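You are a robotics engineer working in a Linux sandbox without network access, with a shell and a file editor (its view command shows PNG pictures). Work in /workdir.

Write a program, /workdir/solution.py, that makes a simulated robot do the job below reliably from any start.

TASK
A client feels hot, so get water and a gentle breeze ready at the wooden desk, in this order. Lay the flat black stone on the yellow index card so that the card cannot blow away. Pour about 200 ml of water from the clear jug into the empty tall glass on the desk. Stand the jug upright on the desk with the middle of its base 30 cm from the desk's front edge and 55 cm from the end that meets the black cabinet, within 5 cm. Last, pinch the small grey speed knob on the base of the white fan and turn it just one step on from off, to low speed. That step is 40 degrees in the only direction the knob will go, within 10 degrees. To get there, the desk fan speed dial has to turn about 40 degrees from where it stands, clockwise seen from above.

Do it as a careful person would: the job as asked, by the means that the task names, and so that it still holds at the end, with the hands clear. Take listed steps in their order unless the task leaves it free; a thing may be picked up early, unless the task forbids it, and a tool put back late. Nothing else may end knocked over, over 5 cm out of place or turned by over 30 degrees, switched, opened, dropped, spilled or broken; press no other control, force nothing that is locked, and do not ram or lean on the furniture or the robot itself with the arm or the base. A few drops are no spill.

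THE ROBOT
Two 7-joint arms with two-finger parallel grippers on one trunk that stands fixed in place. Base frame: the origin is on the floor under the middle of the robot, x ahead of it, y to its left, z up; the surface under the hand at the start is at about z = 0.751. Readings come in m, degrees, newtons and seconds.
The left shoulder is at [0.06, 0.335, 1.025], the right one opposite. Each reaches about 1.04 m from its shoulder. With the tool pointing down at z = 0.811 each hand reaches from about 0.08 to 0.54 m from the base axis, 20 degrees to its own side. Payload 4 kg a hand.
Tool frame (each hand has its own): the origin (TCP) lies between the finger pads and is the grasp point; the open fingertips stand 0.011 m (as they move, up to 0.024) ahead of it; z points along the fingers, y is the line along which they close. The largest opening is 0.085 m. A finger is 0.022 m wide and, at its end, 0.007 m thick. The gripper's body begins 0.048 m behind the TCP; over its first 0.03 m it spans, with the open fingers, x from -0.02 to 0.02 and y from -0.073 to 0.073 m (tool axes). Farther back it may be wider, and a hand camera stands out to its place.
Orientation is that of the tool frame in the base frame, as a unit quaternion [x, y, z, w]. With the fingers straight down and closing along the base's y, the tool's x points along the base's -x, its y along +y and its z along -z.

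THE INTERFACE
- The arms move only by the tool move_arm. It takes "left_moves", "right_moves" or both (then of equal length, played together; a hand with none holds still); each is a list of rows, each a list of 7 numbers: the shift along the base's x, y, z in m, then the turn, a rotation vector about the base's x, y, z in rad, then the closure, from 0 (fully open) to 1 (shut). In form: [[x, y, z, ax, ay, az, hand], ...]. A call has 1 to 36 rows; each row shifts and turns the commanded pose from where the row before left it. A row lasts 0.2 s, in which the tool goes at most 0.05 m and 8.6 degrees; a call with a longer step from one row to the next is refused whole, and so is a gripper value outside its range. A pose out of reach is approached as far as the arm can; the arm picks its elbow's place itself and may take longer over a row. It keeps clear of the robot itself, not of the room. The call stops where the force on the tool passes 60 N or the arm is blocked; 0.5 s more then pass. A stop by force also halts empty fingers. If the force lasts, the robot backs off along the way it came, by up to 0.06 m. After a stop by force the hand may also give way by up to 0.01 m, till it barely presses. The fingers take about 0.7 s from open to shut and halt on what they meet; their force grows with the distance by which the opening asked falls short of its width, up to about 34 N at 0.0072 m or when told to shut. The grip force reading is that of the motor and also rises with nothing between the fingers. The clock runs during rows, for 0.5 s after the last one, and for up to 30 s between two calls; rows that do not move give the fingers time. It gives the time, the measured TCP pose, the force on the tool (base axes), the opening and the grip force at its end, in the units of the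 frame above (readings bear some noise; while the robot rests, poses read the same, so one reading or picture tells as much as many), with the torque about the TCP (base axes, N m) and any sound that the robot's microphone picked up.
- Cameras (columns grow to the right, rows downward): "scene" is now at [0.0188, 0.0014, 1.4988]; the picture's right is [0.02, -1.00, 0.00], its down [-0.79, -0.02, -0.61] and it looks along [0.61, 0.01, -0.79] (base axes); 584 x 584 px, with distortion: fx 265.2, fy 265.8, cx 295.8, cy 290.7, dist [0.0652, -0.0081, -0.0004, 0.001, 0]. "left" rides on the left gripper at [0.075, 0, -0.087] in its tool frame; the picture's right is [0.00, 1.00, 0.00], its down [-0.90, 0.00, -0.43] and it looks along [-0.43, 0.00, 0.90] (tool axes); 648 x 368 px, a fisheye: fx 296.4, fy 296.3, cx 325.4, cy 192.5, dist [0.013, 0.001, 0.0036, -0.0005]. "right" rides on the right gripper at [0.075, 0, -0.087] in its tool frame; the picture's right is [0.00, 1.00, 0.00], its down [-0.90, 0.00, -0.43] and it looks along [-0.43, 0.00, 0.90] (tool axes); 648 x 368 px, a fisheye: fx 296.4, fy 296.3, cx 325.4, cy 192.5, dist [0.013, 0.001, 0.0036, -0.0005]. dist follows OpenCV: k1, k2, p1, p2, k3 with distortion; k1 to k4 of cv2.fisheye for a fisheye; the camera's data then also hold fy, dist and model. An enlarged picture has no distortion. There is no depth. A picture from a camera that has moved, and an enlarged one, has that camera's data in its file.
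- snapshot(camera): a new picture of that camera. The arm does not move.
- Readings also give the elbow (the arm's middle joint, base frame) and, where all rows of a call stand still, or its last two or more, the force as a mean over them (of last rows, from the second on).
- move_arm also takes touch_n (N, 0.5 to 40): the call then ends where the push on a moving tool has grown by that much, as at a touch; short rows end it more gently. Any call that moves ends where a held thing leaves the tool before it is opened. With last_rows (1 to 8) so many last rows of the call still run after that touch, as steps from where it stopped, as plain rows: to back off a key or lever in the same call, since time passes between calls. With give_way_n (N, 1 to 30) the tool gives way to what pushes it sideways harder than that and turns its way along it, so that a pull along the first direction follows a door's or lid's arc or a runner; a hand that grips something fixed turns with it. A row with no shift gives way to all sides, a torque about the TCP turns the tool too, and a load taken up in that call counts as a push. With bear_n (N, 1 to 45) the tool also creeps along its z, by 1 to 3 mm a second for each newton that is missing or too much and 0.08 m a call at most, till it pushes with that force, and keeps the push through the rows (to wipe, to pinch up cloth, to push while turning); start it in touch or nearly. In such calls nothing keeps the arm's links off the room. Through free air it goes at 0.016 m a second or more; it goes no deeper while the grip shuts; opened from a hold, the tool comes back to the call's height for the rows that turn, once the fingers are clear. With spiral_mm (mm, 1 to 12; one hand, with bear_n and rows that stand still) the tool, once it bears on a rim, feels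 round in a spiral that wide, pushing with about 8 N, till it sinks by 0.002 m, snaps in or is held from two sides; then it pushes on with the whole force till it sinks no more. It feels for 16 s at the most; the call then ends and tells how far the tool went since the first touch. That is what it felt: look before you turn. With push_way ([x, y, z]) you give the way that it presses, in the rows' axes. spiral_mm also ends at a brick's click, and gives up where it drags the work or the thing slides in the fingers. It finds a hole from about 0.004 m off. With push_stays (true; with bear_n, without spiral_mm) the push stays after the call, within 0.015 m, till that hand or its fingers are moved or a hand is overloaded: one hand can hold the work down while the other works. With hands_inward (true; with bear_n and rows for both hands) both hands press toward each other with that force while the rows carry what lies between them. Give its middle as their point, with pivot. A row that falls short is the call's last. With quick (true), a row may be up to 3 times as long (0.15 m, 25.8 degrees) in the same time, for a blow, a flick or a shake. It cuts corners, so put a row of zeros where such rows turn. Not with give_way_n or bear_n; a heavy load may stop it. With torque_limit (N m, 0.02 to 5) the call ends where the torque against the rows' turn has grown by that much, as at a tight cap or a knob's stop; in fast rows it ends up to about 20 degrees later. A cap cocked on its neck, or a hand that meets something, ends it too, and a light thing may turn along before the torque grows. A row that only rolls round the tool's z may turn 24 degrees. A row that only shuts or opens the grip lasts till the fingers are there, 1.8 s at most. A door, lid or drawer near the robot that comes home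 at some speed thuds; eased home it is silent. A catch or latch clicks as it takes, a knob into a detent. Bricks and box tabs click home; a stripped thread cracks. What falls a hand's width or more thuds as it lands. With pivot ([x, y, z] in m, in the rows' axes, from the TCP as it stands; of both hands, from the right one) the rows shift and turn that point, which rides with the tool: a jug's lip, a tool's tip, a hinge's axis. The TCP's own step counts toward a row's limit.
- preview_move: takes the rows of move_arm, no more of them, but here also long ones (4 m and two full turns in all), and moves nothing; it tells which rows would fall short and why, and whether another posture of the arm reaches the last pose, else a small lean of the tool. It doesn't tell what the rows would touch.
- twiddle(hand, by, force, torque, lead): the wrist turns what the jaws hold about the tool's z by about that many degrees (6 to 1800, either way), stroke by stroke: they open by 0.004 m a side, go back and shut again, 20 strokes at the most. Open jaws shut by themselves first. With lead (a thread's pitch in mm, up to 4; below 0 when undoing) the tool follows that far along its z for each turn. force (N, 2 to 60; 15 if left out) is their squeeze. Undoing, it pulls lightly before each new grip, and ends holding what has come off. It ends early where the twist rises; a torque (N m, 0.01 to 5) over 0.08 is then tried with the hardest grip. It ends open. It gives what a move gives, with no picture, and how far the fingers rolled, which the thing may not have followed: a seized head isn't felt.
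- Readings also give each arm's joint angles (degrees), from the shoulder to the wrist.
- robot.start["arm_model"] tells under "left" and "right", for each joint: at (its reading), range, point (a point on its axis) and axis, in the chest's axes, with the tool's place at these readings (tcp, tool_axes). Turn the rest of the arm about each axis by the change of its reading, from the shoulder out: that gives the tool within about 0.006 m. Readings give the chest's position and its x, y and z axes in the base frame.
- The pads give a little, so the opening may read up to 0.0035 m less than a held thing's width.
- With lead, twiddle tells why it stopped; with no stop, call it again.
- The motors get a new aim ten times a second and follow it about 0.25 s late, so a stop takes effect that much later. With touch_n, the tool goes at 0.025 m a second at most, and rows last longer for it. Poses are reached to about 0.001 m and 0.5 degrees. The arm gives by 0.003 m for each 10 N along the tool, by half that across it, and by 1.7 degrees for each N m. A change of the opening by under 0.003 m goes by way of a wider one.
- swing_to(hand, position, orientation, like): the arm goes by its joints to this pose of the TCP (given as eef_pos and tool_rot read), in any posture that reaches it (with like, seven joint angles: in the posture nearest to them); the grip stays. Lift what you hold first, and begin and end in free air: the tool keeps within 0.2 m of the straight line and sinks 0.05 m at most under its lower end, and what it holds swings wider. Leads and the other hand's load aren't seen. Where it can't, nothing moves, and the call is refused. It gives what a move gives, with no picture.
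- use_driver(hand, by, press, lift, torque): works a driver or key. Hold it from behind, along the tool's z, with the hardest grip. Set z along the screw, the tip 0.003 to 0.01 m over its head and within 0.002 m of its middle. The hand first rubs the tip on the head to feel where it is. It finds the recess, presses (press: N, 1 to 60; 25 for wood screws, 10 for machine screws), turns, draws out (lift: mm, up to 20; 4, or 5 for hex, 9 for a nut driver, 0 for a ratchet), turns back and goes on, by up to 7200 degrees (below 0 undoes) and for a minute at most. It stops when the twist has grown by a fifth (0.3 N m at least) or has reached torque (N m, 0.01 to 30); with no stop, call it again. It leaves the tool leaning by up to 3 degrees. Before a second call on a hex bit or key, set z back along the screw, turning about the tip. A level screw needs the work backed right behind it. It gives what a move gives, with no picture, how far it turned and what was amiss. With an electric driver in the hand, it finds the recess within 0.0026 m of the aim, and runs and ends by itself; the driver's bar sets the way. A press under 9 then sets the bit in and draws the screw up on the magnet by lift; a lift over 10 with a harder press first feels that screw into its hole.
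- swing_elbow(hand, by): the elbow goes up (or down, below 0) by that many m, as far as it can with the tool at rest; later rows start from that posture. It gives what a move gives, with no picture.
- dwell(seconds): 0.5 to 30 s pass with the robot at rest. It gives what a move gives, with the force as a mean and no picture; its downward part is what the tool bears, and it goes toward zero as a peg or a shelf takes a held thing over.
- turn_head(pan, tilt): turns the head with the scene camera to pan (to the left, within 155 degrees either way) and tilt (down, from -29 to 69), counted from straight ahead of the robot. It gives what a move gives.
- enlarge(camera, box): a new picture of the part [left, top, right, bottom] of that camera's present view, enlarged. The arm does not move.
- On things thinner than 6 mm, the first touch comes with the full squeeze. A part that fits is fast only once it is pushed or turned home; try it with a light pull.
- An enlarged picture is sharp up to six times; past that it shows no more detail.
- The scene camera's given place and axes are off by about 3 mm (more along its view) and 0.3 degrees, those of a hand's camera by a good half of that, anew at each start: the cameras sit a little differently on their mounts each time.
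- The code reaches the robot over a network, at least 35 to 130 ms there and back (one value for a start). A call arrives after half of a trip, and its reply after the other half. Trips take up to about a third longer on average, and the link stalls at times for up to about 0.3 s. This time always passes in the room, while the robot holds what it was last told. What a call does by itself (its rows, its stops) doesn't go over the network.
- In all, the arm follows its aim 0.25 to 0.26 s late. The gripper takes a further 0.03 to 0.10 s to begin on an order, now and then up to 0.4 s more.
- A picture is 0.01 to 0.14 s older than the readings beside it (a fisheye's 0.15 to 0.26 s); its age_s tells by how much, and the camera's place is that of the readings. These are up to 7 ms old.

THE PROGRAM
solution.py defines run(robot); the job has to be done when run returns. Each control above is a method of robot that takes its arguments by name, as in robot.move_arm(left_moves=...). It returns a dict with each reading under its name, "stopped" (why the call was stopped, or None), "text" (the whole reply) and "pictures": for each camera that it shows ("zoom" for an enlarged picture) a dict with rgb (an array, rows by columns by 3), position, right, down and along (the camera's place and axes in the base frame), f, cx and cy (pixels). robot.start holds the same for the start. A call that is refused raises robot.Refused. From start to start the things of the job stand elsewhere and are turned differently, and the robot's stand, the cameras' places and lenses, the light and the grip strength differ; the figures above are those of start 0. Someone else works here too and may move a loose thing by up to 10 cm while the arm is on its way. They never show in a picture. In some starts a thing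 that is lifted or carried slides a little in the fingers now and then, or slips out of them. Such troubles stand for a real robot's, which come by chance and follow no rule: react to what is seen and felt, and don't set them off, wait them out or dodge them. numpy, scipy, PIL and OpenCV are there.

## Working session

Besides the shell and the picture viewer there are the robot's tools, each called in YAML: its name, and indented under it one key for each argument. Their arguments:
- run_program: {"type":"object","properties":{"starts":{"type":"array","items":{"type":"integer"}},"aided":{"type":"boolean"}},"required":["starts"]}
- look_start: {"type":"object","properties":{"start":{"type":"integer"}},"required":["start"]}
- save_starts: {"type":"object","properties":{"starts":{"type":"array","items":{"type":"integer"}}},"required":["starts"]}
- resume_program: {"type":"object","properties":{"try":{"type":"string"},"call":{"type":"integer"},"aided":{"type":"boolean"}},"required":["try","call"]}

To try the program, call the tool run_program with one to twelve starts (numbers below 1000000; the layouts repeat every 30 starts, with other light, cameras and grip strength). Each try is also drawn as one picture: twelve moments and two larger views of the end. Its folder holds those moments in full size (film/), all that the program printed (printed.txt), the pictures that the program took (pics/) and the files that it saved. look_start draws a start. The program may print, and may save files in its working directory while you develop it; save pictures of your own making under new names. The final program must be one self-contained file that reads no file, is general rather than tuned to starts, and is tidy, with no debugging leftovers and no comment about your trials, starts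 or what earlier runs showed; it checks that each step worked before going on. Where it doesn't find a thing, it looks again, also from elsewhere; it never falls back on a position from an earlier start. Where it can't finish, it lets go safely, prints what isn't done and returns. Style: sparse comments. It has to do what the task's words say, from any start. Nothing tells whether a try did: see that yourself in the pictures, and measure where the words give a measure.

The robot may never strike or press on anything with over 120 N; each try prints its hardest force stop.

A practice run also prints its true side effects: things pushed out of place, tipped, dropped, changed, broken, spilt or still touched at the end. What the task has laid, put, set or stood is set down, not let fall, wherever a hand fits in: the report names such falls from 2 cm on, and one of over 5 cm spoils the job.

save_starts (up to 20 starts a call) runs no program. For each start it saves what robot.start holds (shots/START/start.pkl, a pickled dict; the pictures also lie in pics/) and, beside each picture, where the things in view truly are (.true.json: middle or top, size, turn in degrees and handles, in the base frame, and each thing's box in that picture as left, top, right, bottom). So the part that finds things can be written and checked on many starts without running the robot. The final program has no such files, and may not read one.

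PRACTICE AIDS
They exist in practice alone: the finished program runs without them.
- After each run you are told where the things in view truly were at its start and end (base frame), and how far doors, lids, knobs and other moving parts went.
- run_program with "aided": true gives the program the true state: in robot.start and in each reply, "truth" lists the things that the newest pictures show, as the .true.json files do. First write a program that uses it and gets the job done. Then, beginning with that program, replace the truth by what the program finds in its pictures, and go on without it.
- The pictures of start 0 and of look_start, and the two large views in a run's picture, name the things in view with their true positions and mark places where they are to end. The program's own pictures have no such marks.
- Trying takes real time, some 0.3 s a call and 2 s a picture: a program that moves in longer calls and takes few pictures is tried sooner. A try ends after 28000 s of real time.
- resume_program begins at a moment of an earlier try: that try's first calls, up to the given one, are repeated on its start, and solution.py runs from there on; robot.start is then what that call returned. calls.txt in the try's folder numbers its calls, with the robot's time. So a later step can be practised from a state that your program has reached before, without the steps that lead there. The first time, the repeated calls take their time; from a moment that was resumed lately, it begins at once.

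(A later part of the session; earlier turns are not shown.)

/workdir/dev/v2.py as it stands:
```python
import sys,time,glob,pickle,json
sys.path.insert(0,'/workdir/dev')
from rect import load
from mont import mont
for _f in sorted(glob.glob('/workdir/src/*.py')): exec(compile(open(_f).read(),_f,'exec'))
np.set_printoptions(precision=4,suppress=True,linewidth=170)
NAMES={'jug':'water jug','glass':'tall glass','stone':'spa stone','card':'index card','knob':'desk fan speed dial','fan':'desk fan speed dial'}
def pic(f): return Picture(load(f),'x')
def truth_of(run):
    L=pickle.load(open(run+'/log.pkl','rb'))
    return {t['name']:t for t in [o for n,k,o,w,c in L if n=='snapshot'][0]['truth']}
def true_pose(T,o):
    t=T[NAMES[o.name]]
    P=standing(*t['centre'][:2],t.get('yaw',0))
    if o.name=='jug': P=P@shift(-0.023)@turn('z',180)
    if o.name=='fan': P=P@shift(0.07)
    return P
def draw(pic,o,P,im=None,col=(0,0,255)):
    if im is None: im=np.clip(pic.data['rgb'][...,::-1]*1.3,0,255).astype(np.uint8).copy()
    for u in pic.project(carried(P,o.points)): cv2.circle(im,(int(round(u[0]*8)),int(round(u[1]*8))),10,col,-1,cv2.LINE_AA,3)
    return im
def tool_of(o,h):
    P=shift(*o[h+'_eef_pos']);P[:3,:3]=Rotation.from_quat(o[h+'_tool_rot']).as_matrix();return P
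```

```bash
cd /workdir; cat src/e_job.py
```

```text
# The job

WANTED_ML = 200
NEWTONS_PER_ML = 0.00981
ML_PER_DEGREE = 30
KNOB_STEP = 42.5  # just into the first speed
JUG_HEADINGS = np.arange(-180, 180, 20)
LEEWAY = np.concatenate([np.zeros((1, 2))] + [ring(radius, 0)[::3, :2] for radius in (0.012, 0.023, 0.033)])
CARGO = {JUG: (JUG_BALLS, 15.0), STONE: (STONE_BALLS, 1.0)}


def grips(grip, hanging, jaws, price, height=0.045, rise=0.0, tip=0.0):
    """Tool poses in a thing's frame, and what the thing's weight makes of them once it hangs in the fingers.

    jaws: the opening to come in with, and the least and the most that the fingers may shut to.
    height: how high the thing is carried. rise: how far the hand comes down before it moves in.
    tip: how far the jug is leant forward as it is lifted, which eases its leverage on the fingers.
    """
    height, rise, tip = (np.broadcast_to(value, len(grip)) for value in (height, rise, tip))
    return dict(grip=grip, hanging=hanging, jaws=[jaws] * len(grip), price=price, height=height, rise=rise, tip=tip)


def stone_grips():
    heading, lean = combinations([-15, 0, 15, 165, 180, 195], [-35, -20, 0, 20, 35])
    grip = shift(z=0.0115 + 0.00013 * abs(lean)) @ aimed(heading, 90 + lean) @ shift(z=-0.011)
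    return grips(grip, grip, (0.085, 0.045, 0.075), abs(lean) / 175 + abs(wrapped(heading, 180)) / 100, height=0.04)


def handle_grips(price=0.0):
    """From the side, with the spout to the right of the hand. The jug is carried low, or higher over other things."""
    pitch, height = combinations([20, 35], [0.045, 0.115])
    grip, hanging = (turn('z', 180) @ shift(0.1015, 0, 0.13) @ turn('y', lean) @ aimed(-90, pitch) for lean in (8, 21))
    price = price + 0.4 * (pitch > 20) + 0.4 * (height > 0.05)
    return grips(grip, hanging, (0.038, 0.011, 0.024), price, height, rise=0.1, tip=24)


def rim_grips():
    site, side, pitch = combinations([-130, -105, -80, -55, 55, 80, 105, 130], [-90, 90], [45, 60, 80])
    rim = turn('z', site) @ shift(0.0485, 0, np.where(pitch < 50, 0.191, 0.184))
    grip, hanging = (rim @ turn('y', sag) @ aimed(side, pitch) for sag in (0, 6))
    return grips(grip, hanging, (0.036, 0.003, 0.018), 0.1 + 0.1 * (pitch < 50))


def reaching(pose, way):
    """The tool's poses over a thing, before it and at it."""
    at = pose @ way.grip
    before = at @ shift(z=-0.1)
    return [shift(z=way.rise) @ before, before, at]


def lifting(way):
    """A jug too far off to be lifted is first drawn nearer."""
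    drawn = way.drag @ way.origin
    tipped = drawn @ shift(0.06) @ turn('y', way.tip) @ shift(-0.06)
    return [shift(z=0.01) @ drawn @ way.grip, shift(z=way.height) @ tipped @ way.hanging]


def lowering(way):
    return [shift(z=height) @ way.target @ way.hanging for height in (way.height, 0)]


def pouring(glass, way, tilt, back=0.014, up=0.02):
    """The jug's pose with its lip so far back from the glass's middle and over its rim, or higher to keep its foot up."""
    height = np.maximum(0.158 + up, way.height + LIP[2, 3] * np.cos(np.radians(tilt)))
    return standing(*spot(glass), way.heading) @ shift(-back, 0, height) @ turn('y', tilt) @ inv(LIP)


def tilting(glass, way):
    """The tool's poses that bring the jug to the glass and tilt it, short of pouring."""
    return [pouring(glass, way, 25, 0.06, 0.09) @ way.hanging, pouring(glass, way, 48, 0.03, 0.06) @ way.grip,
            pouring(glass, way, 57, 0.02, 0.04) @ way.grip]


def off_card(card, spots):
    """How far the spots lie outside the card, or inside it if below zero."""
    beyond = abs((spots - spot(card)) @ card[:2, :2]) - CARD_SIZE / 2
    return norm(np.maximum(beyond, 0), axis=-1) + np.minimum(beyond.max(-1), 0)


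def all_round(spots, prices, headings):
    which, heading = combinations(np.arange(len(spots)), headings)
    return dict(target=standing(*spots[which].T, heading), price=prices[which])


def joined(*choices):
    return {name: np.concatenate([each[name] for each in choices]) for name in choices[0]}


class Job:
    """Each step looks first, returns True if its work is done, and otherwise makes one go at it."""

    def __init__(self, robot):
        self.left, self.right = Arm(robot, 'left'), Arm(robot, 'right')
        self.eyes = Eyes(robot)
        self.things = {}
        self.desk = self.goal = self.knob_off = None
        self.poured, self.nudged, self.setbacks = 0.0, False, 0

    def clear(self):
        """Sets down whatever a hand still holds, and parks both."""
        for arm in (self.left, self.right):
            if arm.closure == 1:
                if arm is self.left and arm.holds():
                    arm.go(shift(z=-0.2) @ arm.aim, 0.02, touch=max(4, arm.load))
                arm.let_go(max(arm.opening + 0.022, 0.036))
            arm.park()

    # Looking

    def views(self):
        for pan in (0, 25, -25):
            yield self.eyes.face(pan)
        for arm in (self.left, self.right):
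            arm.go(shift(0.45, 0.2 * arm.outward, 1.2) @ aimed(-15 * arm.outward, 35))
            yield self.eyes.snapshot(arm.side)
            arm.park()

    def locate(self, thing):
        """Finds a thing anew: about its last place, then all over the desk, then from elsewhere."""
        self.eyes.face(0)
        pose = self.eyes.glance(thing, spot(self.things[thing]), 0.11) if thing in self.things else None
        if pose is None:
            found = (self.eyes.search(thing, view) for view in self.views())
            pose = next((each for each in found if each is not None), None)
            self.clear()
            self.eyes.face(0)
        if pose is None:
            raise Failed(f'the {thing.name} is nowhere to be seen')
        self.things[thing] = pose
        return pose

    def stayed(self, thing, picture, within):
        """Takes the thing's pose from a new picture, and tells whether that is about where it was."""
        known = self.things[thing]
        seen = picture.find(thing, spot(known), 0.12, hidden=0.2)
        if seen is None:
            raise Failed(f'the {thing.name} is out of sight')
        turned = wrapped(heading_of(seen) - heading_of(known), thing.period or 360)
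        if thing is JUG and abs(turned) > 10:  # the fingers hide its spout
            turned = 0
        self.things[thing] = standing(*spot(seen), heading_of(known) + turned)
        return norm(spot(seen) - spot(known)) < within

    def survey(self):
        loose = {thing: self.locate(thing) for thing in (JUG, GLASS, STONE, CARD)}
        self.desk = Desk(self.eyes.overview(), loose)
        self.goal = self.desk.at(0.3, 0.55)
        self.locate(FAN)
        return True

    # Planning

    def room(self, *without):
        """A function that tells how far points are from all things but these."""
        robot = [(-0.05, 0, 0.08, 0, 2)]
        bulk = np.concatenate([robot, cylinders({k: v for k, v in self.things.items() if k not in (CARD, *without)})])

        def room(points):
            nearest = np.full(points.shape[:-1], 1.0) if self.desk in without else self.desk.room(points)
            for x, y, radius, bottom, top in bulk:
                beside = np.hypot(points[..., 0] - x, points[..., 1] - y) - radius
                over = np.maximum(points[..., 2] - top, bottom - points[..., 2] if bottom > DESK else -1)
                gap = np.hypot(np.maximum(beside, 0), np.maximum(over, 0)) + np.minimum(np.maximum(beside, over), 0)
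                nearest = np.minimum(nearest, gap)
            return nearest
        return room

    def plan_taking(self, thing, choices, origins, may_drag=False):
        """Ways to grip the thing at one of some poses, and to lift it. After setbacks other grips get a chance."""
        luck = min(self.setbacks, 3) * RNG.uniform(0, 0.15, len(choices['price']))
        ways = Ways(self.left, self.room(thing))
        ways.branch(origin=origins, which=np.arange(len(origins)))
        ways.branch(**dict(choices, price=choices['price'] + luck))
        each = ways.each
        ways.enter(reaching(each.origin, each)[0])
        ways.follow(lambda each: reaching(each.origin, each))
        ways.branch(**(self.drags() if may_drag else dict(drag=[shift()])))
        ways.balls, each.held = CARGO[thing][0], each.grip
        ways.go(lifting(each)[0])
        each.held, each.load = each.hanging, each.load + CARGO[thing][1]
        ways.go(lifting(each)[1])
        return ways

    def drags(self):
        """The shifts by which the jug may be drawn over the desk; those across the card are dear."""
        far = np.maximum(norm(spot(self.things[JUG]) - self.left.chain.points[1, :2]) - np.array([0.77, 0.73, 0.69, 0.64]), 0)
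        length, heading = combinations(np.unique(far[far > 0]), np.radians([140, 160, 180, 200, 220]))
        slides = np.concatenate([np.zeros((1, 2)), (length * [np.cos(heading), np.sin(heading)]).T])
        gap = off_card(self.things[CARD], spot(self.things[JUG]) + np.linspace(0, slides, 8)).min(0)
        length = norm(slides, axis=1)
        return dict(drag=shift(*slides.T), price=(length > 0) * (0.2 + length + 20 * np.maximum(0.07 - gap, 0)))

    def plan_holding(self, thing, way):
        """Ways on from where the hand now holds the thing."""
        ways = Ways(self.left, self.room(thing), grip=way.grip, hanging=way.hanging, held=way.hanging,
                    rise=way.rise, height=way.height, jaws=way.jaws)
        ways.balls, ways.each.load = CARGO[thing][0], ways.each.load + CARGO[thing][1]
        return ways

    def plan_putting(self, thing, ways, targets):
        ways.keep(max(20, 3000 // len(targets['price'])))
        ways.branch(**targets)
        ways.follow(lowering)
        ways.balls, ways.each.load = None, 0 * ways.each.load
        ways.follow(lambda each: reaching(each.target, each)[::-1])
        ways.go(self.left.overhead(ways.each.tool))
        return ways

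    def plan_pouring(self, ways):
        """Pours in which the head camera can see the glass's rim and the jug's mouth."""
        glass, each, eye = self.things[GLASS], ways.each, self.eyes.head.eye
        ways.branch(heading=np.arange(-210, -95, 10))
        ways.go(tilting(glass, each)[0])
        ways.room, each.held = self.room(JUG, GLASS), each.grip
        ways.follow(lambda each: tilting(glass, each)[1:] + [pouring(glass, each, 66) @ each.grip])
        jug = pouring(glass, each, 66)
        mouth = place(jug @ shift(z=LIP[2, 3]))
        middles, radii = ways.body(each.joints)
        with_jug = np.concatenate([middles, carried(jug, JUG_BALLS[:2, :3])], 1), np.append(radii, JUG_BALLS[:2, 3])
        for point, (middles, radii) in ((mouth, (middles, radii)), (centre_of(GLASS, spot(glass))[None], with_jug)):
            sight = (eye - point) / norm(eye - point, axis=1, keepdims=True)
            free = (norm(np.cross(middles - point[:, None], sight[:, None]), axis=2) - radii).min(1)
            each.price = each.price + np.clip(1 - free / 0.04, 0, 1.5) ** 2
        facing = (jug[:, :3, 2] * (eye - mouth)).sum(1) / norm(eye - mouth, axis=1)
        each.price = each.price + 0.5 * np.maximum(1 - facing / 0.4, 0) ** 2
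        ways.go(pouring(glass, each, 76) @ each.grip)
        return ways

    def jug_room(self, spots):
        return self.room(JUG)(ring(0.06, DESK) + np.pad(spots, ((0, 0), (0, 1)))[:, None]).min(1)

    def free_targets(self):
        """Poses for the jug on the bare desk, away from its final place."""
        spots = self.desk.at(*combinations(np.arange(0.15, 0.55, 0.06), np.arange(0.49, 0.86, 0.06)))
        room = np.minimum(self.jug_room(spots), off_card(self.things[CARD], spots) - 0.05)
        prices = np.maximum(1 - room / 0.05, 0) ** 2 + 0.5 * norm(spots - self.desk.at(0.38, 0.55), axis=1)
        usable = np.flatnonzero((room > 0.015) & (norm(spots - self.goal, axis=1) > 0.08))
        usable = usable[np.argsort(prices[usable])[:12]]
        return all_round(spots[usable], prices[usable], JUG_HEADINGS)

    def goal_targets(self):
        """Poses for the jug at its final place, as far off the card and the stone as that allows."""
        spots = self.goal + LEEWAY
        room = self.jug_room(spots)
        prices = (0.3 * (norm(LEEWAY, axis=1) / 0.033) ** 2 + np.maximum(1 - room / 0.02, 0) ** 2
                  + HOPELESS * (room < 0.002) + np.maximum(1 - off_card(self.things[CARD], spots) / 0.066, 0))
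        best = np.argsort(prices)[:6]
        targets = all_round(spots[best], prices[best] - min(prices.min(), 2), JUG_HEADINGS)
        middle = spot(targets['target'] @ shift(-0.023))  # of the jug with its handle
        return dict(targets, price=targets['price'] + 30 * np.maximum(norm(middle - self.goal, axis=1) - 0.036, 0))

    def card_targets(self):
        """Poses for the stone on the card, leaving room for the jug."""
        offset, heading = combinations([-0.028, -0.014, 0, 0.014, 0.028], np.arange(0, 360, 20))
        stones = self.things[CARD] @ shift(offset) @ turn('z', heading)
        gap = norm(carried(stones, STONE.points)[..., :2] - self.goal, axis=2).min(1)
        prices = 8 * abs(offset) + 25 * np.maximum(0.095 - gap, 0)
        return dict(target=stones, price=prices - prices.min())

    # Handling

    def hover(self, thing, way):
        """Brings the open hand over the thing, and centres it there by its own camera."""
        self.left.open(way.jaws[0])
        self.left.swing(way.entry, way.like)
        self.left.go(reaching(way.origin, way)[0])
        if not self.stayed(thing, self.eyes.snapshot('left'), 0.035):
            raise Failed(f'the {thing.name} has been moved')
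        way.origin = self.things[thing]
        self.left.go(reaching(way.origin, way)[0])

    def take(self, thing, way):
        self.hover(thing, way)
        arm, (_, before, at) = self.left, reaching(way.origin, way)
        if way.rise:
            arm.feel_to(before)
        arm.feel_to(at)
        arm.pinch(*way.jaws[1:])
        for pose in lifting(way):
            arm.go(pose, 0.04)
        if not arm.holds() or arm.load < CARGO[thing][1] / 2 - 3:
            raise Failed(f'the {thing.name} did not come up with the hand')

    def carry(self, thing, way, targets):
        way = self.plan_putting(thing, self.plan_holding(thing, way), targets).best(f'set the {thing.name} down')
        self.left.go(lowering(way)[0], SLOW)
        return way

    def set_down(self, thing, way):
        arm, landing = self.left, lowering(way)[1]
        if arm.go(shift(z=-0.02) @ landing, 0.018, touch=max(3, arm.load / 2)):
            raise Failed(f'the {thing.name} did not meet the desk')
        target = shift(z=place(arm.aim)[2] - place(landing)[2]) @ way.target
        arm.go(target @ way.grip, 0.05)
        for _ in range(20):
            if arm.load < 3:
                break
            arm.go(shift(z=-0.002) @ arm.aim)
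        self.things[thing] = way.target
        arm.let_go(way.jaws[0])
        if way.rise:
            arm.go(shift(z=way.rise) @ arm.aim, SLOW)

    def move_jug(self, targets):
        ways = self.plan_taking(JUG, joined(handle_grips(price=0.4), rim_grips()), [self.things[JUG]], may_drag=True)
        way = self.plan_putting(JUG, ways, targets).best('move the jug')
        self.take(JUG, way)
        self.set_down(JUG, self.carry(JUG, way, targets))

    def nudge_card(self):
        """Slides the card a little if it covers the jug's place. Tells whether it did."""
        card, arm = self.things[CARD], self.left
        slides = np.concatenate([np.zeros((1, 2)), ring(0.025, 0)[::2, :2], ring(0.04, 0)[::2, :2]])
        gaps = off_card(card, self.goal + LEEWAY - slides[:, None]).max(1)
        room = self.room()(carried(shift(*slides.T) @ card, CARD.points)).min(1)
        merit = np.minimum(gaps, 0.08) - 0.1 * norm(slides, axis=1) - (room < min(room[0], 0.015))
        if self.nudged or gaps[0] > 0.06 or merit.argmax() == 0:
            return False
        slide = slides[merit.argmax()]
        heading, pitch = combinations(np.arange(0, 360, 30), [90, 75])
        ways = Ways(arm, self.room(), origin=card, rise=0.0, jaws=[0.002])
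        ways.branch(grip=shift(z=0.002) @ aimed(heading, pitch) @ shift(z=-0.024), price=(90 - pitch) / 50)
        ways.enter(reaching(card, ways.each)[0])
        ways.follow(lambda each: reaching(card, each) + reaching(shift(*slide) @ card, each)[::-1])
        way = ways.best('slide the card')
        self.hover(CARD, way)
        for _ in range(3):  # the card follows the fingers only part of the way
            rest = spot(way.origin) + slide - spot(self.things[CARD])
            if not 0.008 < norm(rest) < 0.042:
                break
            arm.go(shift(z=0.015) @ self.things[CARD] @ way.grip, SLOW)
            if arm.go(shift(z=-0.025) @ arm.aim, 0.01, touch=2):
                raise Failed('the fingers did not meet the card')
            self.nudged = True
            arm.wipe(rest)
            arm.go(arm.aim @ shift(z=-0.1), SLOW)
            self.stayed(CARD, self.eyes.snapshot('left'), 0.04)
        return True

    # The steps

    def lay_stone(self):
        stone, card = self.locate(STONE), self.locate(CARD)
        if off_card(card, spot(stone)) < -0.018:
            return True
        if self.nudge_card():
            return False
        ways = self.plan_taking(STONE, stone_grips(), [stone])
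        way = self.plan_putting(STONE, ways, self.card_targets()).best('lay the stone on the card')
        self.take(STONE, way)
        for _ in range(3):
            way, card = self.carry(STONE, way, self.card_targets()), self.things[CARD]
            if self.stayed(CARD, self.eyes.snapshot('left'), 0.03):
                break
        way.target = shift(*(spot(self.things[CARD]) - spot(card))) @ way.target
        self.left.go(lowering(way)[0], SLOW)
        self.set_down(STONE, way)
        return False

    def pour(self):
        if self.poured > 0.9 * WANTED_ML:
            return True
        jug = self.locate(JUG)
        self.locate(GLASS)
        ways = self.plan_pouring(self.plan_taking(JUG, handle_grips(), [jug], may_drag=True))
        if ways.costs().min() > 0.7:
            targets = self.pouring_stands()
            if ways.costs().min() > targets['price'].min() + 0.5:
                self.move_jug(targets)
                return False
        way = ways.best('pour')
        self.take(JUG, way)
        try:
            self.fill(way)
        finally:
            if self.left.holds():
                targets = self.free_targets()
                if self.poured > 0.9 * WANTED_ML:
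                    targets = joined(self.goal_targets(), dict(targets, price=targets['price'] + 1.5))
                self.set_down(JUG, self.carry(JUG, way, targets))
        return False

    def pouring_stands(self):
        """Poses for the jug, priced by how well the hand can take it there by the handle and pour."""
        targets = self.free_targets()
        ways = self.plan_pouring(self.plan_taking(JUG, handle_grips(), targets['target']))
        later = 5 + abs(wrapped(heading_of(targets['target']) + 130)) / 60
        np.minimum.at(later, ways.each.which, ways.costs())
        return dict(targets, price=targets['price'] + later)

    def fill(self, way):
        arm = self.left
        for _ in range(3):
            way.heading = self.plan_pouring(self.plan_holding(JUG, way)).best('pour').heading
            arm.go(tilting(self.things[GLASS], way)[0], SLOW)
            if self.stayed(GLASS, self.eyes.close_up(centre_of(GLASS, spot(self.things[GLASS])), 0.16), 0.015):
                break
        glass = self.things[GLASS]
        try:
            for pose in tilting(glass, way)[1:]:
                arm.go(pose, 0.05)
            self.dose(way)
        finally:
            if arm.holds():
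                for pose in tilting(glass, way)[::-1]:
                    arm.go(pose, 0.05)

    def watch_spout(self, way):
        """Corrects the grip by what the head camera shows, if it shows the jug. The glass has to be where it was."""
        expected = self.left.aim @ inv(way.grip)
        picture = self.eyes.close_up(place(expected @ LIP) + (0, 0, 0.02), 0.13)
        if not self.stayed(GLASS, picture, 0.012):
            raise Failed('the glass has been moved')
        seen = picture.find_held_jug(expected, self.left.aim)
        if seen is not None:
            grip = inv(seen) @ self.left.aim
            way.grip, way.hanging = grip, way.hanging @ inv(way.grip) @ grip
        return seen is not None

    def dose(self, way):
        """Tilts the jug step by step until it has lost the weight of the water wanted."""
        arm = self.left

        def tilt_by(degrees, up=0.02):
            tilt = tilt_of(arm.aim @ inv(way.grip)) + degrees
            if tilt > 88:
                raise Failed('no more water comes out of the jug')
            arm.go(pouring(self.things[GLASS], way, tilt, up=up) @ way.grip, 0.04)

        if not self.watch_spout(way):
            raise Failed("the jug's spout is out of sight")
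        full = arm.weigh(20) + self.poured * NEWTONS_PER_ML
        step = 2.5
        for _ in range(3):
            while self.poured < 0.95 * WANTED_ML:
                tilt_by(step)
                before, self.poured = self.poured, (full - arm.weigh(4)) / NEWTONS_PER_ML
                still_to_come = 0.5 * max(self.poured - before, 0)
                step = np.clip(0.5 * (WANTED_ML - self.poured - still_to_come) / ML_PER_DEGREE, 0.1, 2.5)
                if self.poured < 0.8 * WANTED_ML:
                    self.watch_spout(way)
            tilt_by(-8, up=0.03)
            self.poured = (full - arm.weigh(10)) / NEWTONS_PER_ML
            if self.poured > 0.92 * WANTED_ML:
                break
            step = 8 + 0.5 * (WANTED_ML - self.poured) / ML_PER_DEGREE
        print(f'Poured about {self.poured:.0f} ml.')

    def stand_jug(self):
        if norm(spot(self.locate(JUG)) - self.goal) < 0.041:
            return True
        self.locate(GLASS)
        self.move_jug(self.goal_targets())
        return False

    def set_fan(self):
        arm, near = self.right, spot(self.locate(FAN)) - 0.07 * self.desk.inward
        picture = self.eyes.close_up(centre_of(KNOB, near), 0.075)
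        knob = picture.find(KNOB, near, 0.045)
        mark = None if knob is None else picture.find(MARK, spot(knob), 0.022)
        if mark is None:
            raise Failed("the fan's knob is not to be seen")
        if self.knob_off is None:
            self.knob_off = heading_of(mark)
        missing = KNOB_STEP - wrapped(self.knob_off - heading_of(mark), 180)
        if abs(missing) < 5:
            return True

        def route(knob, way):
            start, end = (standing(*spot(knob), way.heading + share * missing) for share in (0.5, -0.5))
            return reaching(start, way)[1:] + reaching(end, way)[:0:-1]

        ways = Ways(arm, self.room(self.desk, FAN), rise=0.0)
        heading, pitch = combinations([0, 6, -6], [34, 37])
        ways.branch(heading=heading, grip=shift(0.002, 0, 0.039) @ aimed(0, pitch) @ shift(0.011, 0, -0.022),
                    price=abs(heading) / 30 + (pitch - 34) / 20)
        ways.enter(route(knob, ways.each)[0])
        ways.follow(lambda each: [shift(z=0.1) @ route(knob, each)[0] @ shift(z=-0.04)] + route(knob, each))
        way = ways.best("reach the fan's knob")
        arm.open(0.047)
        arm.swing(way.entry, way.like)
        arm.go(shift(z=0.1) @ route(knob, way)[0] @ shift(z=-0.04))
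        arm.go(route(knob, way)[0])
        knob = self.eyes.glance(KNOB, spot(knob), 0.03, self.eyes.snapshot('right'))
        if knob is None:
            raise Failed("the fan's knob is out of sight")
        before, at, turned, after = route(knob, way)
        arm.go(before)
        arm.feel_to(at)
        arm.pinch(0.024, 0.036)
        arm.go(turned, 0.06)
        arm.open(0.047)
        arm.go(after, SLOW)
        arm.go(shift(z=0.1) @ after @ shift(z=-0.04))
        return False

    def finish(self, step):
        """Repeats a step until it finds its work done. The hands end clear either way."""
        self.setbacks = 0
        for _ in range(9):
            try:
                self.clear()
                if step():
                    return True
            except (Failed, self.left.robot.Refused) as trouble:
                self.setbacks += 1
                print(f'Trouble: {trouble}.')
        with suppress(Failed):
            self.clear()
        return False


def run(robot):
    job = Job(robot)
    steps = [(job.survey, 'looking over the desk'), (job.lay_stone, 'laying the stone on the card'),
             (job.pour, 'pouring the water'), (job.stand_jug, 'standing the jug in its place'),
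             (job.set_fan, 'setting the fan to low')]
    for index, (step, _) in enumerate(steps):
        if not job.finish(step):
            print('Not done:', '; '.join(name for _, name in steps[index:]))
            return
    print('All done.')
```

```bash
cd /workdir/dev; cat footer.py; cat lg.py; cat inhand.py; cat build.sh; cat mock.py; ls ../runs
```

```text
import pickle, time, sys
class Timed:
    def __init__(s, r):
        s.r = r; s.start = r.start; s.Refused = r.Refused; s.log = []; s.clock = r.start.get('clock', 0)
    def __getattr__(s, n):
        f = getattr(s.r, n)
        def g(**k):
            fr = sys._getframe(1); where = []
            while fr and len(where) < 6:
                where.append(fr.f_code.co_name); fr = fr.f_back
            t = time.time(); o = f(**k)
            c = o.get('clock', s.clock)
            s.log.append((n, k, {a: v for a, v in o.items() if a != 'pictures'}, time.time() - t, c - s.clock, where)); s.clock = c
            return o
        return g
_best = Ways.best
def best(s, purpose):
    s.keep(1); e = s.each
    print(f'[{len(LOG.log)}]', purpose, round(s.costs()[0], 2), 'price', e.price[0].round(2), e.strain[0].round(2),
          *[f'{k}={getattr(e,k)[0]:.2f}' for k in ('heading', 'rise', 'height') if hasattr(e, k)],
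          *(['drag', spot(e.drag[0]).round(3)] if hasattr(e, 'drag') else []),
          *(['target', spot(e.target[0]).round(3), round(heading_of(e.target[0]))] if hasattr(e, 'target') else []))
    return _best(s, purpose)
Ways.best = best
_find = Picture.find
def find(s, thing, near, reach, hidden=0.0):
    score, pose = s.matches(thing, near, reach, 2 if reach > 0.05 else 1)[0]
    print(f'[{len(LOG.log)}]   see', thing.name, s.camera, round(float(score), 2), spot(pose).round(4), round(heading_of(pose), 1))
    return pose if score > thing.enough * (1 - hidden) else None
Picture.find = find
_run = run
def run(robot):
    global LOG
    LOG = Timed(robot)
    try:
        _run(LOG)
    finally:
        pickle.dump(LOG.log, open('log.pkl', 'wb'))
        print('cpu', time.process_time(), 'clock', LOG.clock)
import pickle,sys,numpy as np
np.set_printoptions(precision=3,suppress=True,linewidth=200)
def L(d): return pickle.load(open(f'/workdir/runs/{d}/log.pkl','rb'))
if __name__=='__main__':
    log=L(sys.argv[1]);a,b=(int(sys.argv[2]),int(sys.argv[3])) if len(sys.argv)>2 else (0,999)
    for i,(n,k,o,w,dt,wh) in enumerate(log):
        if not a<=i+1<=b: continue
        h='right' if 'right_moves' in k or k.get('hand')=='right' else 'left'
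        T={t['name']:t for t in o.get('truth',[])}
        j=T.get('water jug',{})
        s=f"{i+1} {n} {'<'.join(x for x in wh[:4] if x not in('play','finish','run'))} w{w:.0f} s{dt:.1f}"
        if 'clock' in o: s+=f" p{o[h+'_eef_pos']} F{o.get(h+'_mean force',o[h+'_ft_force'])} o{o[h+'_opening']} {o['stopped'] or ''}"
        ex=[l for l in o['text'].split('\n') if not any(l.startswith(x) for x in ('left','right','clock','chest','head'))] if 'clock' in o else ''
        print(s,ex or '', (j.get('centre'),j.get('yaw'),j.get('tilt')) if j and len(sys.argv)>4 else '')
from lg import *
from v2 import *
from scipy.optimize import least_squares
def jug_true(j):
    c=np.array(j['centre']);d=np.array(j['handles'][0])-c
    def res(v):
        R=Rotation.from_rotvec(v).as_matrix()
        return np.r_[(R@[-0.081,0,0.029]-d)/0.001,(np.degrees(np.arccos(np.clip(R[2,2],-1,1)))-j['tilt'])/0.5,wrapped(np.degrees(np.arctan2(-R[1,0],-R[0,0]))-j['yaw'])/0.5]
    R0=(turn('z',j['yaw']+180.)@turn('y',float(j['tilt'])))[:3,:3]
    best=min((least_squares(res,Rotation.from_matrix(R0@turn('x',a)[:3,:3]).as_rotvec()) for a in (-8.,8.)),key=lambda r:r.cost)
    P=np.eye(4);P[:3,:3]=Rotation.from_rotvec(best.x).as_matrix();P[:3,3]=c-P[:3,:3]@[-0.023,0,0.105]
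    return P,best.cost
def tool(o,h='left'):
    P=shift(*o[h+'_eef_pos']);P[:3,:3]=Rotation.from_quat(o[h+'_tool_rot']).as_matrix();return P
if __name__=='__main__':
  for d in sys.argv[1:]:
    log=L(d);print(d);H0=None
    for i,(n,k,o,w,dt,wh) in enumerate(log):
        rows=k.get('left_moves')
        if rows is None: continue
        if rows[-1][6]!=1 or o['left_opening']>0.04: H0=None;continue
        j={t['name']:t for t in o['truth']}.get('water jug')
        if j is None: continue
        J,c=jug_true(j);T=tool(o);H=inv(T)@J
        if H0 is None: H0=H
        if 'dose' in wh and i%2: continue
        rv=Rotation.from_matrix(H[:3,:3]@H0[:3,:3].T).as_rotvec(degrees=True)
        low=carried(J,ring(0.058,0))[:,2].min()-DESK
        print(f" {i+1:3d} {wh[2]:10s} o{o['left_opening']*1000:.1f} tool-rot",rv.round(),'tcp in jug',(place(inv(H))*1000).round(),'lean fwd/side',np.degrees(np.arcsin([-J[2,0],J[2,1]])).round(),f'foot {low*1000:.0f}',f'F{o["left_ft_force"][2]}','T',(T[:3,:3].T@o['left_ft_torque']).round(2),f'g{o["left_gripper_force"]}')
#!/bin/bash
cd /workdir
cat src/*.py > solution.py
[ "$1" = dev ] && cat dev/footer.py >> solution.py
python -m py_compile solution.py && wc -l solution.py
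"""Kinematic mock with true poses instead of pictures."""
import os
os.environ['OMP_NUM_THREADS']=os.environ['OPENBLAS_NUM_THREADS']='1'
from v2 import *
from truth import truth
import copy
np.set_printoptions(precision=2,suppress=True,linewidth=190)
_p=pic('/workdir/runs/009_start36/pics/005_zoom.png');_T=truth_of('/workdir/runs/009_start36')
DESK0=Desk(_p,{o:_p.matches(o,spot(true_pose(_T,o)),0.03)[0][1] for o in (JUG,GLASS,STONE,CARD)});TOP0=np.array(_T['desk']['top'][:2])
class Mock:
    class Refused(Exception): pass
    def __init__(s,n,seed=0):
        s.start=pickle.load(open(f'/workdir/shots/{n}/start.pkl','rb'));T=truth(n)
        s.P={o:true_pose(T,o) for o in (JUG,GLASS,STONE,CARD,FAN,KNOB)};s.P[KNOB]=standing(*spot(s.P[KNOB]))
        s.off=np.array(T['desk']['top'][:2])-TOP0;s.goal=np.array(T['desk']['top'][:2])-(0.22,0.25)
        if seed:
            r=np.random.default_rng(seed*100+n)
            rad={JUG:0.085,GLASS:0.04,STONE:0.04,CARD:0.07}
            for o in rad:
                for _ in range(100):
                    Q=standing(*(spot(s.P[o])+r.uniform(-0.06,0.06,2)),r.uniform(-180,180))
                    if all(norm(spot(Q)-spot(s.P[k]))>rad[o]+rad[k]+0.04 for k in rad if k is not o) and DESK0.room(place(Q)-(*s.off,0))>rad[o]+0.02 and spot(Q)[0]-s.off[0]>0.29 and spot(Q)[1]-s.off[1]>-0.39 and spot(Q)[0]<0.96: s.P[o]=Q;break
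        s.c={h:Chain(s.start,h) for h in ('left','right')};s.q={h:s.c[h].zero[None].copy() for h in s.c}
        s.aim={h:s.c[h].tool.copy() for h in s.c};s.t=0;s.open={h:0.085 for h in s.c};s.held={h:None for h in s.c};s.ml=0;s.worst=0
    def tool(s,h): return s.c[h].forward(s.q[h])[0][0]
    def rep(s,stop=None):
        r=dict(stopped=stop)
        for h in s.c:
            P=s.tool(h);r[h+'_eef_pos']=place(P).tolist();r[h+'_tool_rot']=Rotation.from_matrix(P[:3,:3]).as_quat().tolist();r[h+'_joint angles']=np.degrees(s.q[h][0]).tolist();r[h+'_opening']=s.open[h]
            w=0
            if s.held[h] and s.held[h][0] is JUG and place(s.P[JUG])[2]>DESK+0.004: w=15.2-s.ml*0.00981
            r[h+'_ft_force']=[0,0,-w]
        return r
    def move_arm(s,left_moves=None,right_moves=None,touch_n=None,bear_n=None):
        h,rows=('left',left_moves) if left_moves else ('right',right_moves)
        s.t+=0.6
        for r in rows:
            assert len(rows)<=36 and norm(r[:3])<=0.05 and np.degrees(norm(r[3:6]))<=8.6 and 0<=r[6]<=1,r
            s.aim[h]=twisted(s.aim[h],np.array(r[:6]));s.q[h]=s.c[h].toward(s.q[h],s.aim[h][None],4);s.t+=0.2;P=s.tool(h)
            s.worst=max(s.worst,norm(twist(P,s.aim[h])*(1,1,1,.2,.2,.2)))
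            if r[6]<1:
                if s.held[h]: o=s.held[h][0];s.P[o]=standing(*spot(s.P[o]),heading_of(s.P[o]))
                if bear_n: s.P[CARD]=shift(*r[:2])@s.P[CARD]
                if touch_n==2 and place(P)[2]<DESK+0.026: s.aim[h]=P;return s.rep('touch')
                s.held[h]=None;s.open[h]=0.085*(1-r[6])
            elif not s.held[h]:
                o=KNOB if h=='right' else STONE if place(P)[2]<0.8 else JUG
                s.held[h]=(o,inv(P)@s.P[o]);s.open[h]={KNOB:0.031,STONE:0.056,JUG:0.015}[o];s.z0=place(P)[2]
            else:
                o,H=s.held[h];s.P[o]=P@H
                if o is JUG and s.P[o][2,2]>0.9: s.P[o]=shift(z=place(P)[2]-s.z0)@standing(*spot(s.P[o]),heading_of(s.P[o])) if s.P[o][2,2]>0.95 else s.P[o]
                if touch_n and place(P)[2]<s.z0: s.aim[h]=P;return s.rep('touch')
        return s.rep()
    def swing_to(s,hand,position,orientation,like=None):
        P=shift(*position);P[:3,:3]=Rotation.from_quat(orientation).as_matrix();s.aim[hand]=P;s.t+=10
        s.q[hand]=s.c[hand].toward(np.radians([like]),P[None],40);return s.rep()
    def dwell(s,seconds):
        s.t+=seconds;s.ml+=0.75*max(0,29*(np.degrees(np.arccos(s.P[JUG][2,2]))-65.3)-s.ml);return s.rep()
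class FakePic:
    eye=np.array([0.019,0,1.499])
    def __init__(s,m): s.m=m
    def find(s,o,near,reach,hidden=0): return s.m.P[KNOB if o is MARK else o].copy()
    def find_held_jug(s,e,t): return s.m.P[JUG]
class Eyes:
    def __init__(s,m): s.m=m;s.head=FakePic(m)
    def face(s,p): return s.head
    snapshot=lambda s,*a:s.head
    close_up=overview=snapshot
    def glance(s,o,*a): return s.m.P[o].copy()
    search=glance
def Desk(p,loose):
    d=copy.copy(DESK0);o=p.m.off;d.LOW=tuple(np.array(d.LOW)+o);d.front+=o[0];d.back+=o[0];d.end+=o[1];return d
_best=Ways.best
V=int(os.environ.get('V',0))
def best(s,purpose):
    s.keep(1);e=s.each;c=s.costs()[0]
    if V or c>1.6: print('   ',purpose,round(c,2),'price',e.price[0].round(2),e.strain[0],*[f'{k}={getattr(e,k)[0]:.2f}' for k in('heading','rise','height') if hasattr(e,k)],*([spot(e.drag[0])] if hasattr(e,'drag') else []),*([spot(e.target[0]),round(heading_of(e.target[0]))] if hasattr(e,'target') else []),'q',np.degrees(e.joints[0]).round())
    s.arm.robot.log.append(f'{purpose.split()[0]}:{c:.1f}')
    return _best(s,purpose)
Ways.best=best
import v2;v2.Eyes=Eyes;v2.Desk=Desk
if __name__=='__main__':
    for a in sys.argv[1:]:
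        n,seed=(list(map(int,a.split('/')))+[0])[:2]
        m=Mock(n,seed);m.log=[];t=time.time();print(a,*[f'{o.name}{spot(m.P[o])}{heading_of(m.P[o]):.0f}' for o in (STONE,CARD,JUG,GLASS)]);run(m)
        print('  ',*m.log,f'| ml {m.ml:.0f} goal {norm(spot(m.P[JUG])-m.goal):.3f} card {off_card(m.P[CARD],spot(m.P[JUG])):.3f} worst {m.worst:.3f} sim {m.t:.0f} cpu {time.time()-t:.0f}',flush=True)
002_start11
003_start5
004_start5
005_start0
006_start7
007_start11
008_start11
009_start32
009_start33
009_start34
009_start36
009_start42
009_start43
009_start46
009_start49
010_start30
010_start33
010_start35
010_start37
010_start38
010_start41
011_start31
011_start44
011_start45
011_start47
011_start48
011_start62
011_start64
011_start66
011_start72
011_start73
011_start76
011_start79
```

```bash
cd /workdir/dev; cat ../runs/011_start48/printed.txt | head -150
```

```text
[8]   see jug scene 0.73 [0.8705 0.0565] 27.5
[10]   see glass scene 0.96 [ 0.4769 -0.2467] 0.0
[12]   see stone scene 0.88 [ 0.3433 -0.0183] 125.3
[14]   see card scene 0.88 [0.6596 0.0794] 59.6
[17]   see fan scene 0.74 [ 0.887  -0.2644] 0.0
[18]   see stone scene 0.88 [ 0.3433 -0.0183] 125.4
[19]   see card scene 0.88 [0.6595 0.0794] 59.8
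[19] lay the stone on the card 0.29 price 0.09 [ 0.    0.    0.    0.44  0.    0.    0.02 -0.  ] rise=0.00 height=0.04 drag [0. 0.] target [0.667 0.091] 100
[23]   see stone left 0.86 [ 0.3431 -0.0155] 122.9
[29] set the stone down 0.21 price 0.06 [ 0.    0.    0.    0.39  0.    0.    0.02 -0.  ] rise=0.00 height=0.04 target [0.667 0.091] 100
[31]   see card left 0.56 [0.6571 0.0835] 57.4
[39]   see stone scene 0.98 [0.6659 0.0932] 105.9
[40]   see card scene 0.83 [0.6604 0.0791] 59.7
[41]   see jug scene 0.71 [0.8711 0.0569] 26.3
[42]   see glass scene 0.95 [ 0.477  -0.2467] 0.0
[42] move the jug 1.78 price 1.16 [0.   0.   0.   0.42 0.   0.6  0.   0.3 ] rise=0.00 height=0.04 drag [-0.12  -0.044] target [0.525 0.162] -40
[46]   see jug left 0.62 [0.8635 0.0575] 25.9
Trouble: the left hand met something on its way.
[52]   see jug scene 0.71 [0.8707 0.0574] 27.8
[53]   see glass scene 0.95 [ 0.477  -0.2467] 0.0
[53] move the jug 1.98 price 1.36 [0.   0.   0.   0.42 0.   0.6  0.   0.3 ] rise=0.00 height=0.04 drag [-0.119 -0.043] target [0.525 0.162] -40
[57]   see jug left 0.62 [0.8632 0.0581] 27.4
Trouble: the left hand met something on its way.
[63]   see jug scene 0.68 [0.869  0.0631] 35.4
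[64]   see glass scene 0.95 [ 0.477  -0.2467] 0.0
[64] move the jug 1.87 price 1.45 [0.   0.   0.   0.41 0.   0.21 0.34 0.3 ] rise=0.00 height=0.04 drag [-0.164 -0.137] target [0.525 0.162] -40
[68]   see jug left 0.65 [0.8618 0.067 ] 30.3
Trouble: the left hand met something on its way.
[74]   see jug scene 0.69 [0.869  0.0631] 35.5
[75]   see glass scene 0.95 [ 0.477  -0.2467] 0.0
[75] move the jug 2.0 price 1.59 [0.   0.   0.   0.41 0.   0.21 0.34 0.3 ] rise=0.00 height=0.04 drag [-0.164 -0.137] target [0.525 0.162] -40
[79]   see jug left 0.62 [0.8621 0.066 ] 29.7
Trouble: the left hand met something on its way.
[85]   see jug scene 0.69 [0.8693 0.0674] 38.0
[86]   see glass scene 0.95 [ 0.477  -0.2467] 0.0
[86] move the jug 1.84 price 1.38 [0.   0.   0.   0.41 0.   0.22 0.39 0.3 ] rise=0.00 height=0.04 drag [-0.115 -0.042] target [0.525 0.162] -40
[90]   see jug left 0.62 [0.8622 0.0693] 37.4
Trouble: the left hand met something on its way.
[96]   see jug scene 0.68 [0.8692 0.0712] 44.4
[97]   see glass scene 0.95 [ 0.477  -0.2467] 0.0
[97] move the jug 1.63 price 1.32 [0.   0.   0.   0.41 0.   0.07 0.19 0.3 ] rise=0.00 height=0.04 drag [-0.081  0.   ] target [0.525 0.162] -40
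[101]   see jug left 0.59 [0.8621 0.0736] 39.4
Trouble: the left hand met something on its way.
[107]   see jug scene 0.66 [0.8687 0.0795] 51.4
[108]   see glass scene 0.95 [ 0.477  -0.2467] 0.0
[108] move the jug 1.91 price 1.43 [0.   0.   0.   0.43 0.   0.   0.33 0.44] rise=0.00 height=0.04 drag [-0.159  0.134] target [0.525 0.162] -40
[112]   see jug left 0.85 [0.8608 0.0808] 52.0
[118] set the jug down 0.91 price 0.81 [0.   0.   0.   0.31 0.   0.   0.   0.08] rise=0.00 height=0.04 target [0.525 0.222] -40
[130]   see jug scene 0.78 [0.5496 0.1996] -34.2
[131]   see glass scene 0.95 [ 0.477  -0.2467] 0.0
[131] pour 0.63 price 0.33 [ 0.    0.    0.    0.4   0.    0.38  0.   -0.  ] heading=-140.00 rise=0.10 height=0.04 drag [0. 0.]
[135]   see jug left 0.59 [0.5433 0.199 ] -34.9
[142] pour 0.36 price 0.12 [0.   0.   0.   0.33 0.   0.36 0.   0.  ] heading=-140.00 rise=0.10 height=0.04
[145]   see glass scene 0.94 [ 0.4772 -0.2467] 0.0
[148]   see glass scene 0.95 [ 0.477  -0.2468] 0.0
[152]   see glass scene 0.94 [ 0.4772 -0.2467] 0.0
[155]   see glass scene 0.86 [ 0.4769 -0.2466] 0.0
[158]   see glass scene 0.86 [ 0.4771 -0.2466] 0.0
[161]   see glass scene 0.88 [ 0.4772 -0.2467] 0.0
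[164]   see glass scene 0.84 [ 0.4766 -0.2465] 0.0
[167]   see glass scene 0.83 [ 0.477  -0.2467] 0.0
[170]   see glass scene 0.82 [ 0.4771 -0.2466] 0.0
[173]   see glass scene 0.84 [ 0.4768 -0.2464] 0.0
[176]   see glass scene 0.81 [ 0.477  -0.2466] 0.0
Poured about 191 ml.
[187] set the jug down 0.31 price 0.05 [ 0.    0.    0.    0.37  0.    0.36  0.   -0.  ] rise=0.10 height=0.04 target [0.532 0.042] -140
Trouble: the left arm was stopped: stopped in row 9 (left hand): the held thing left the tool; the commanded pose is now the measured one.
Not done: pouring the water; standing the jug in its place; setting the fan to low
cpu 268.3723724 clock 696.2
```

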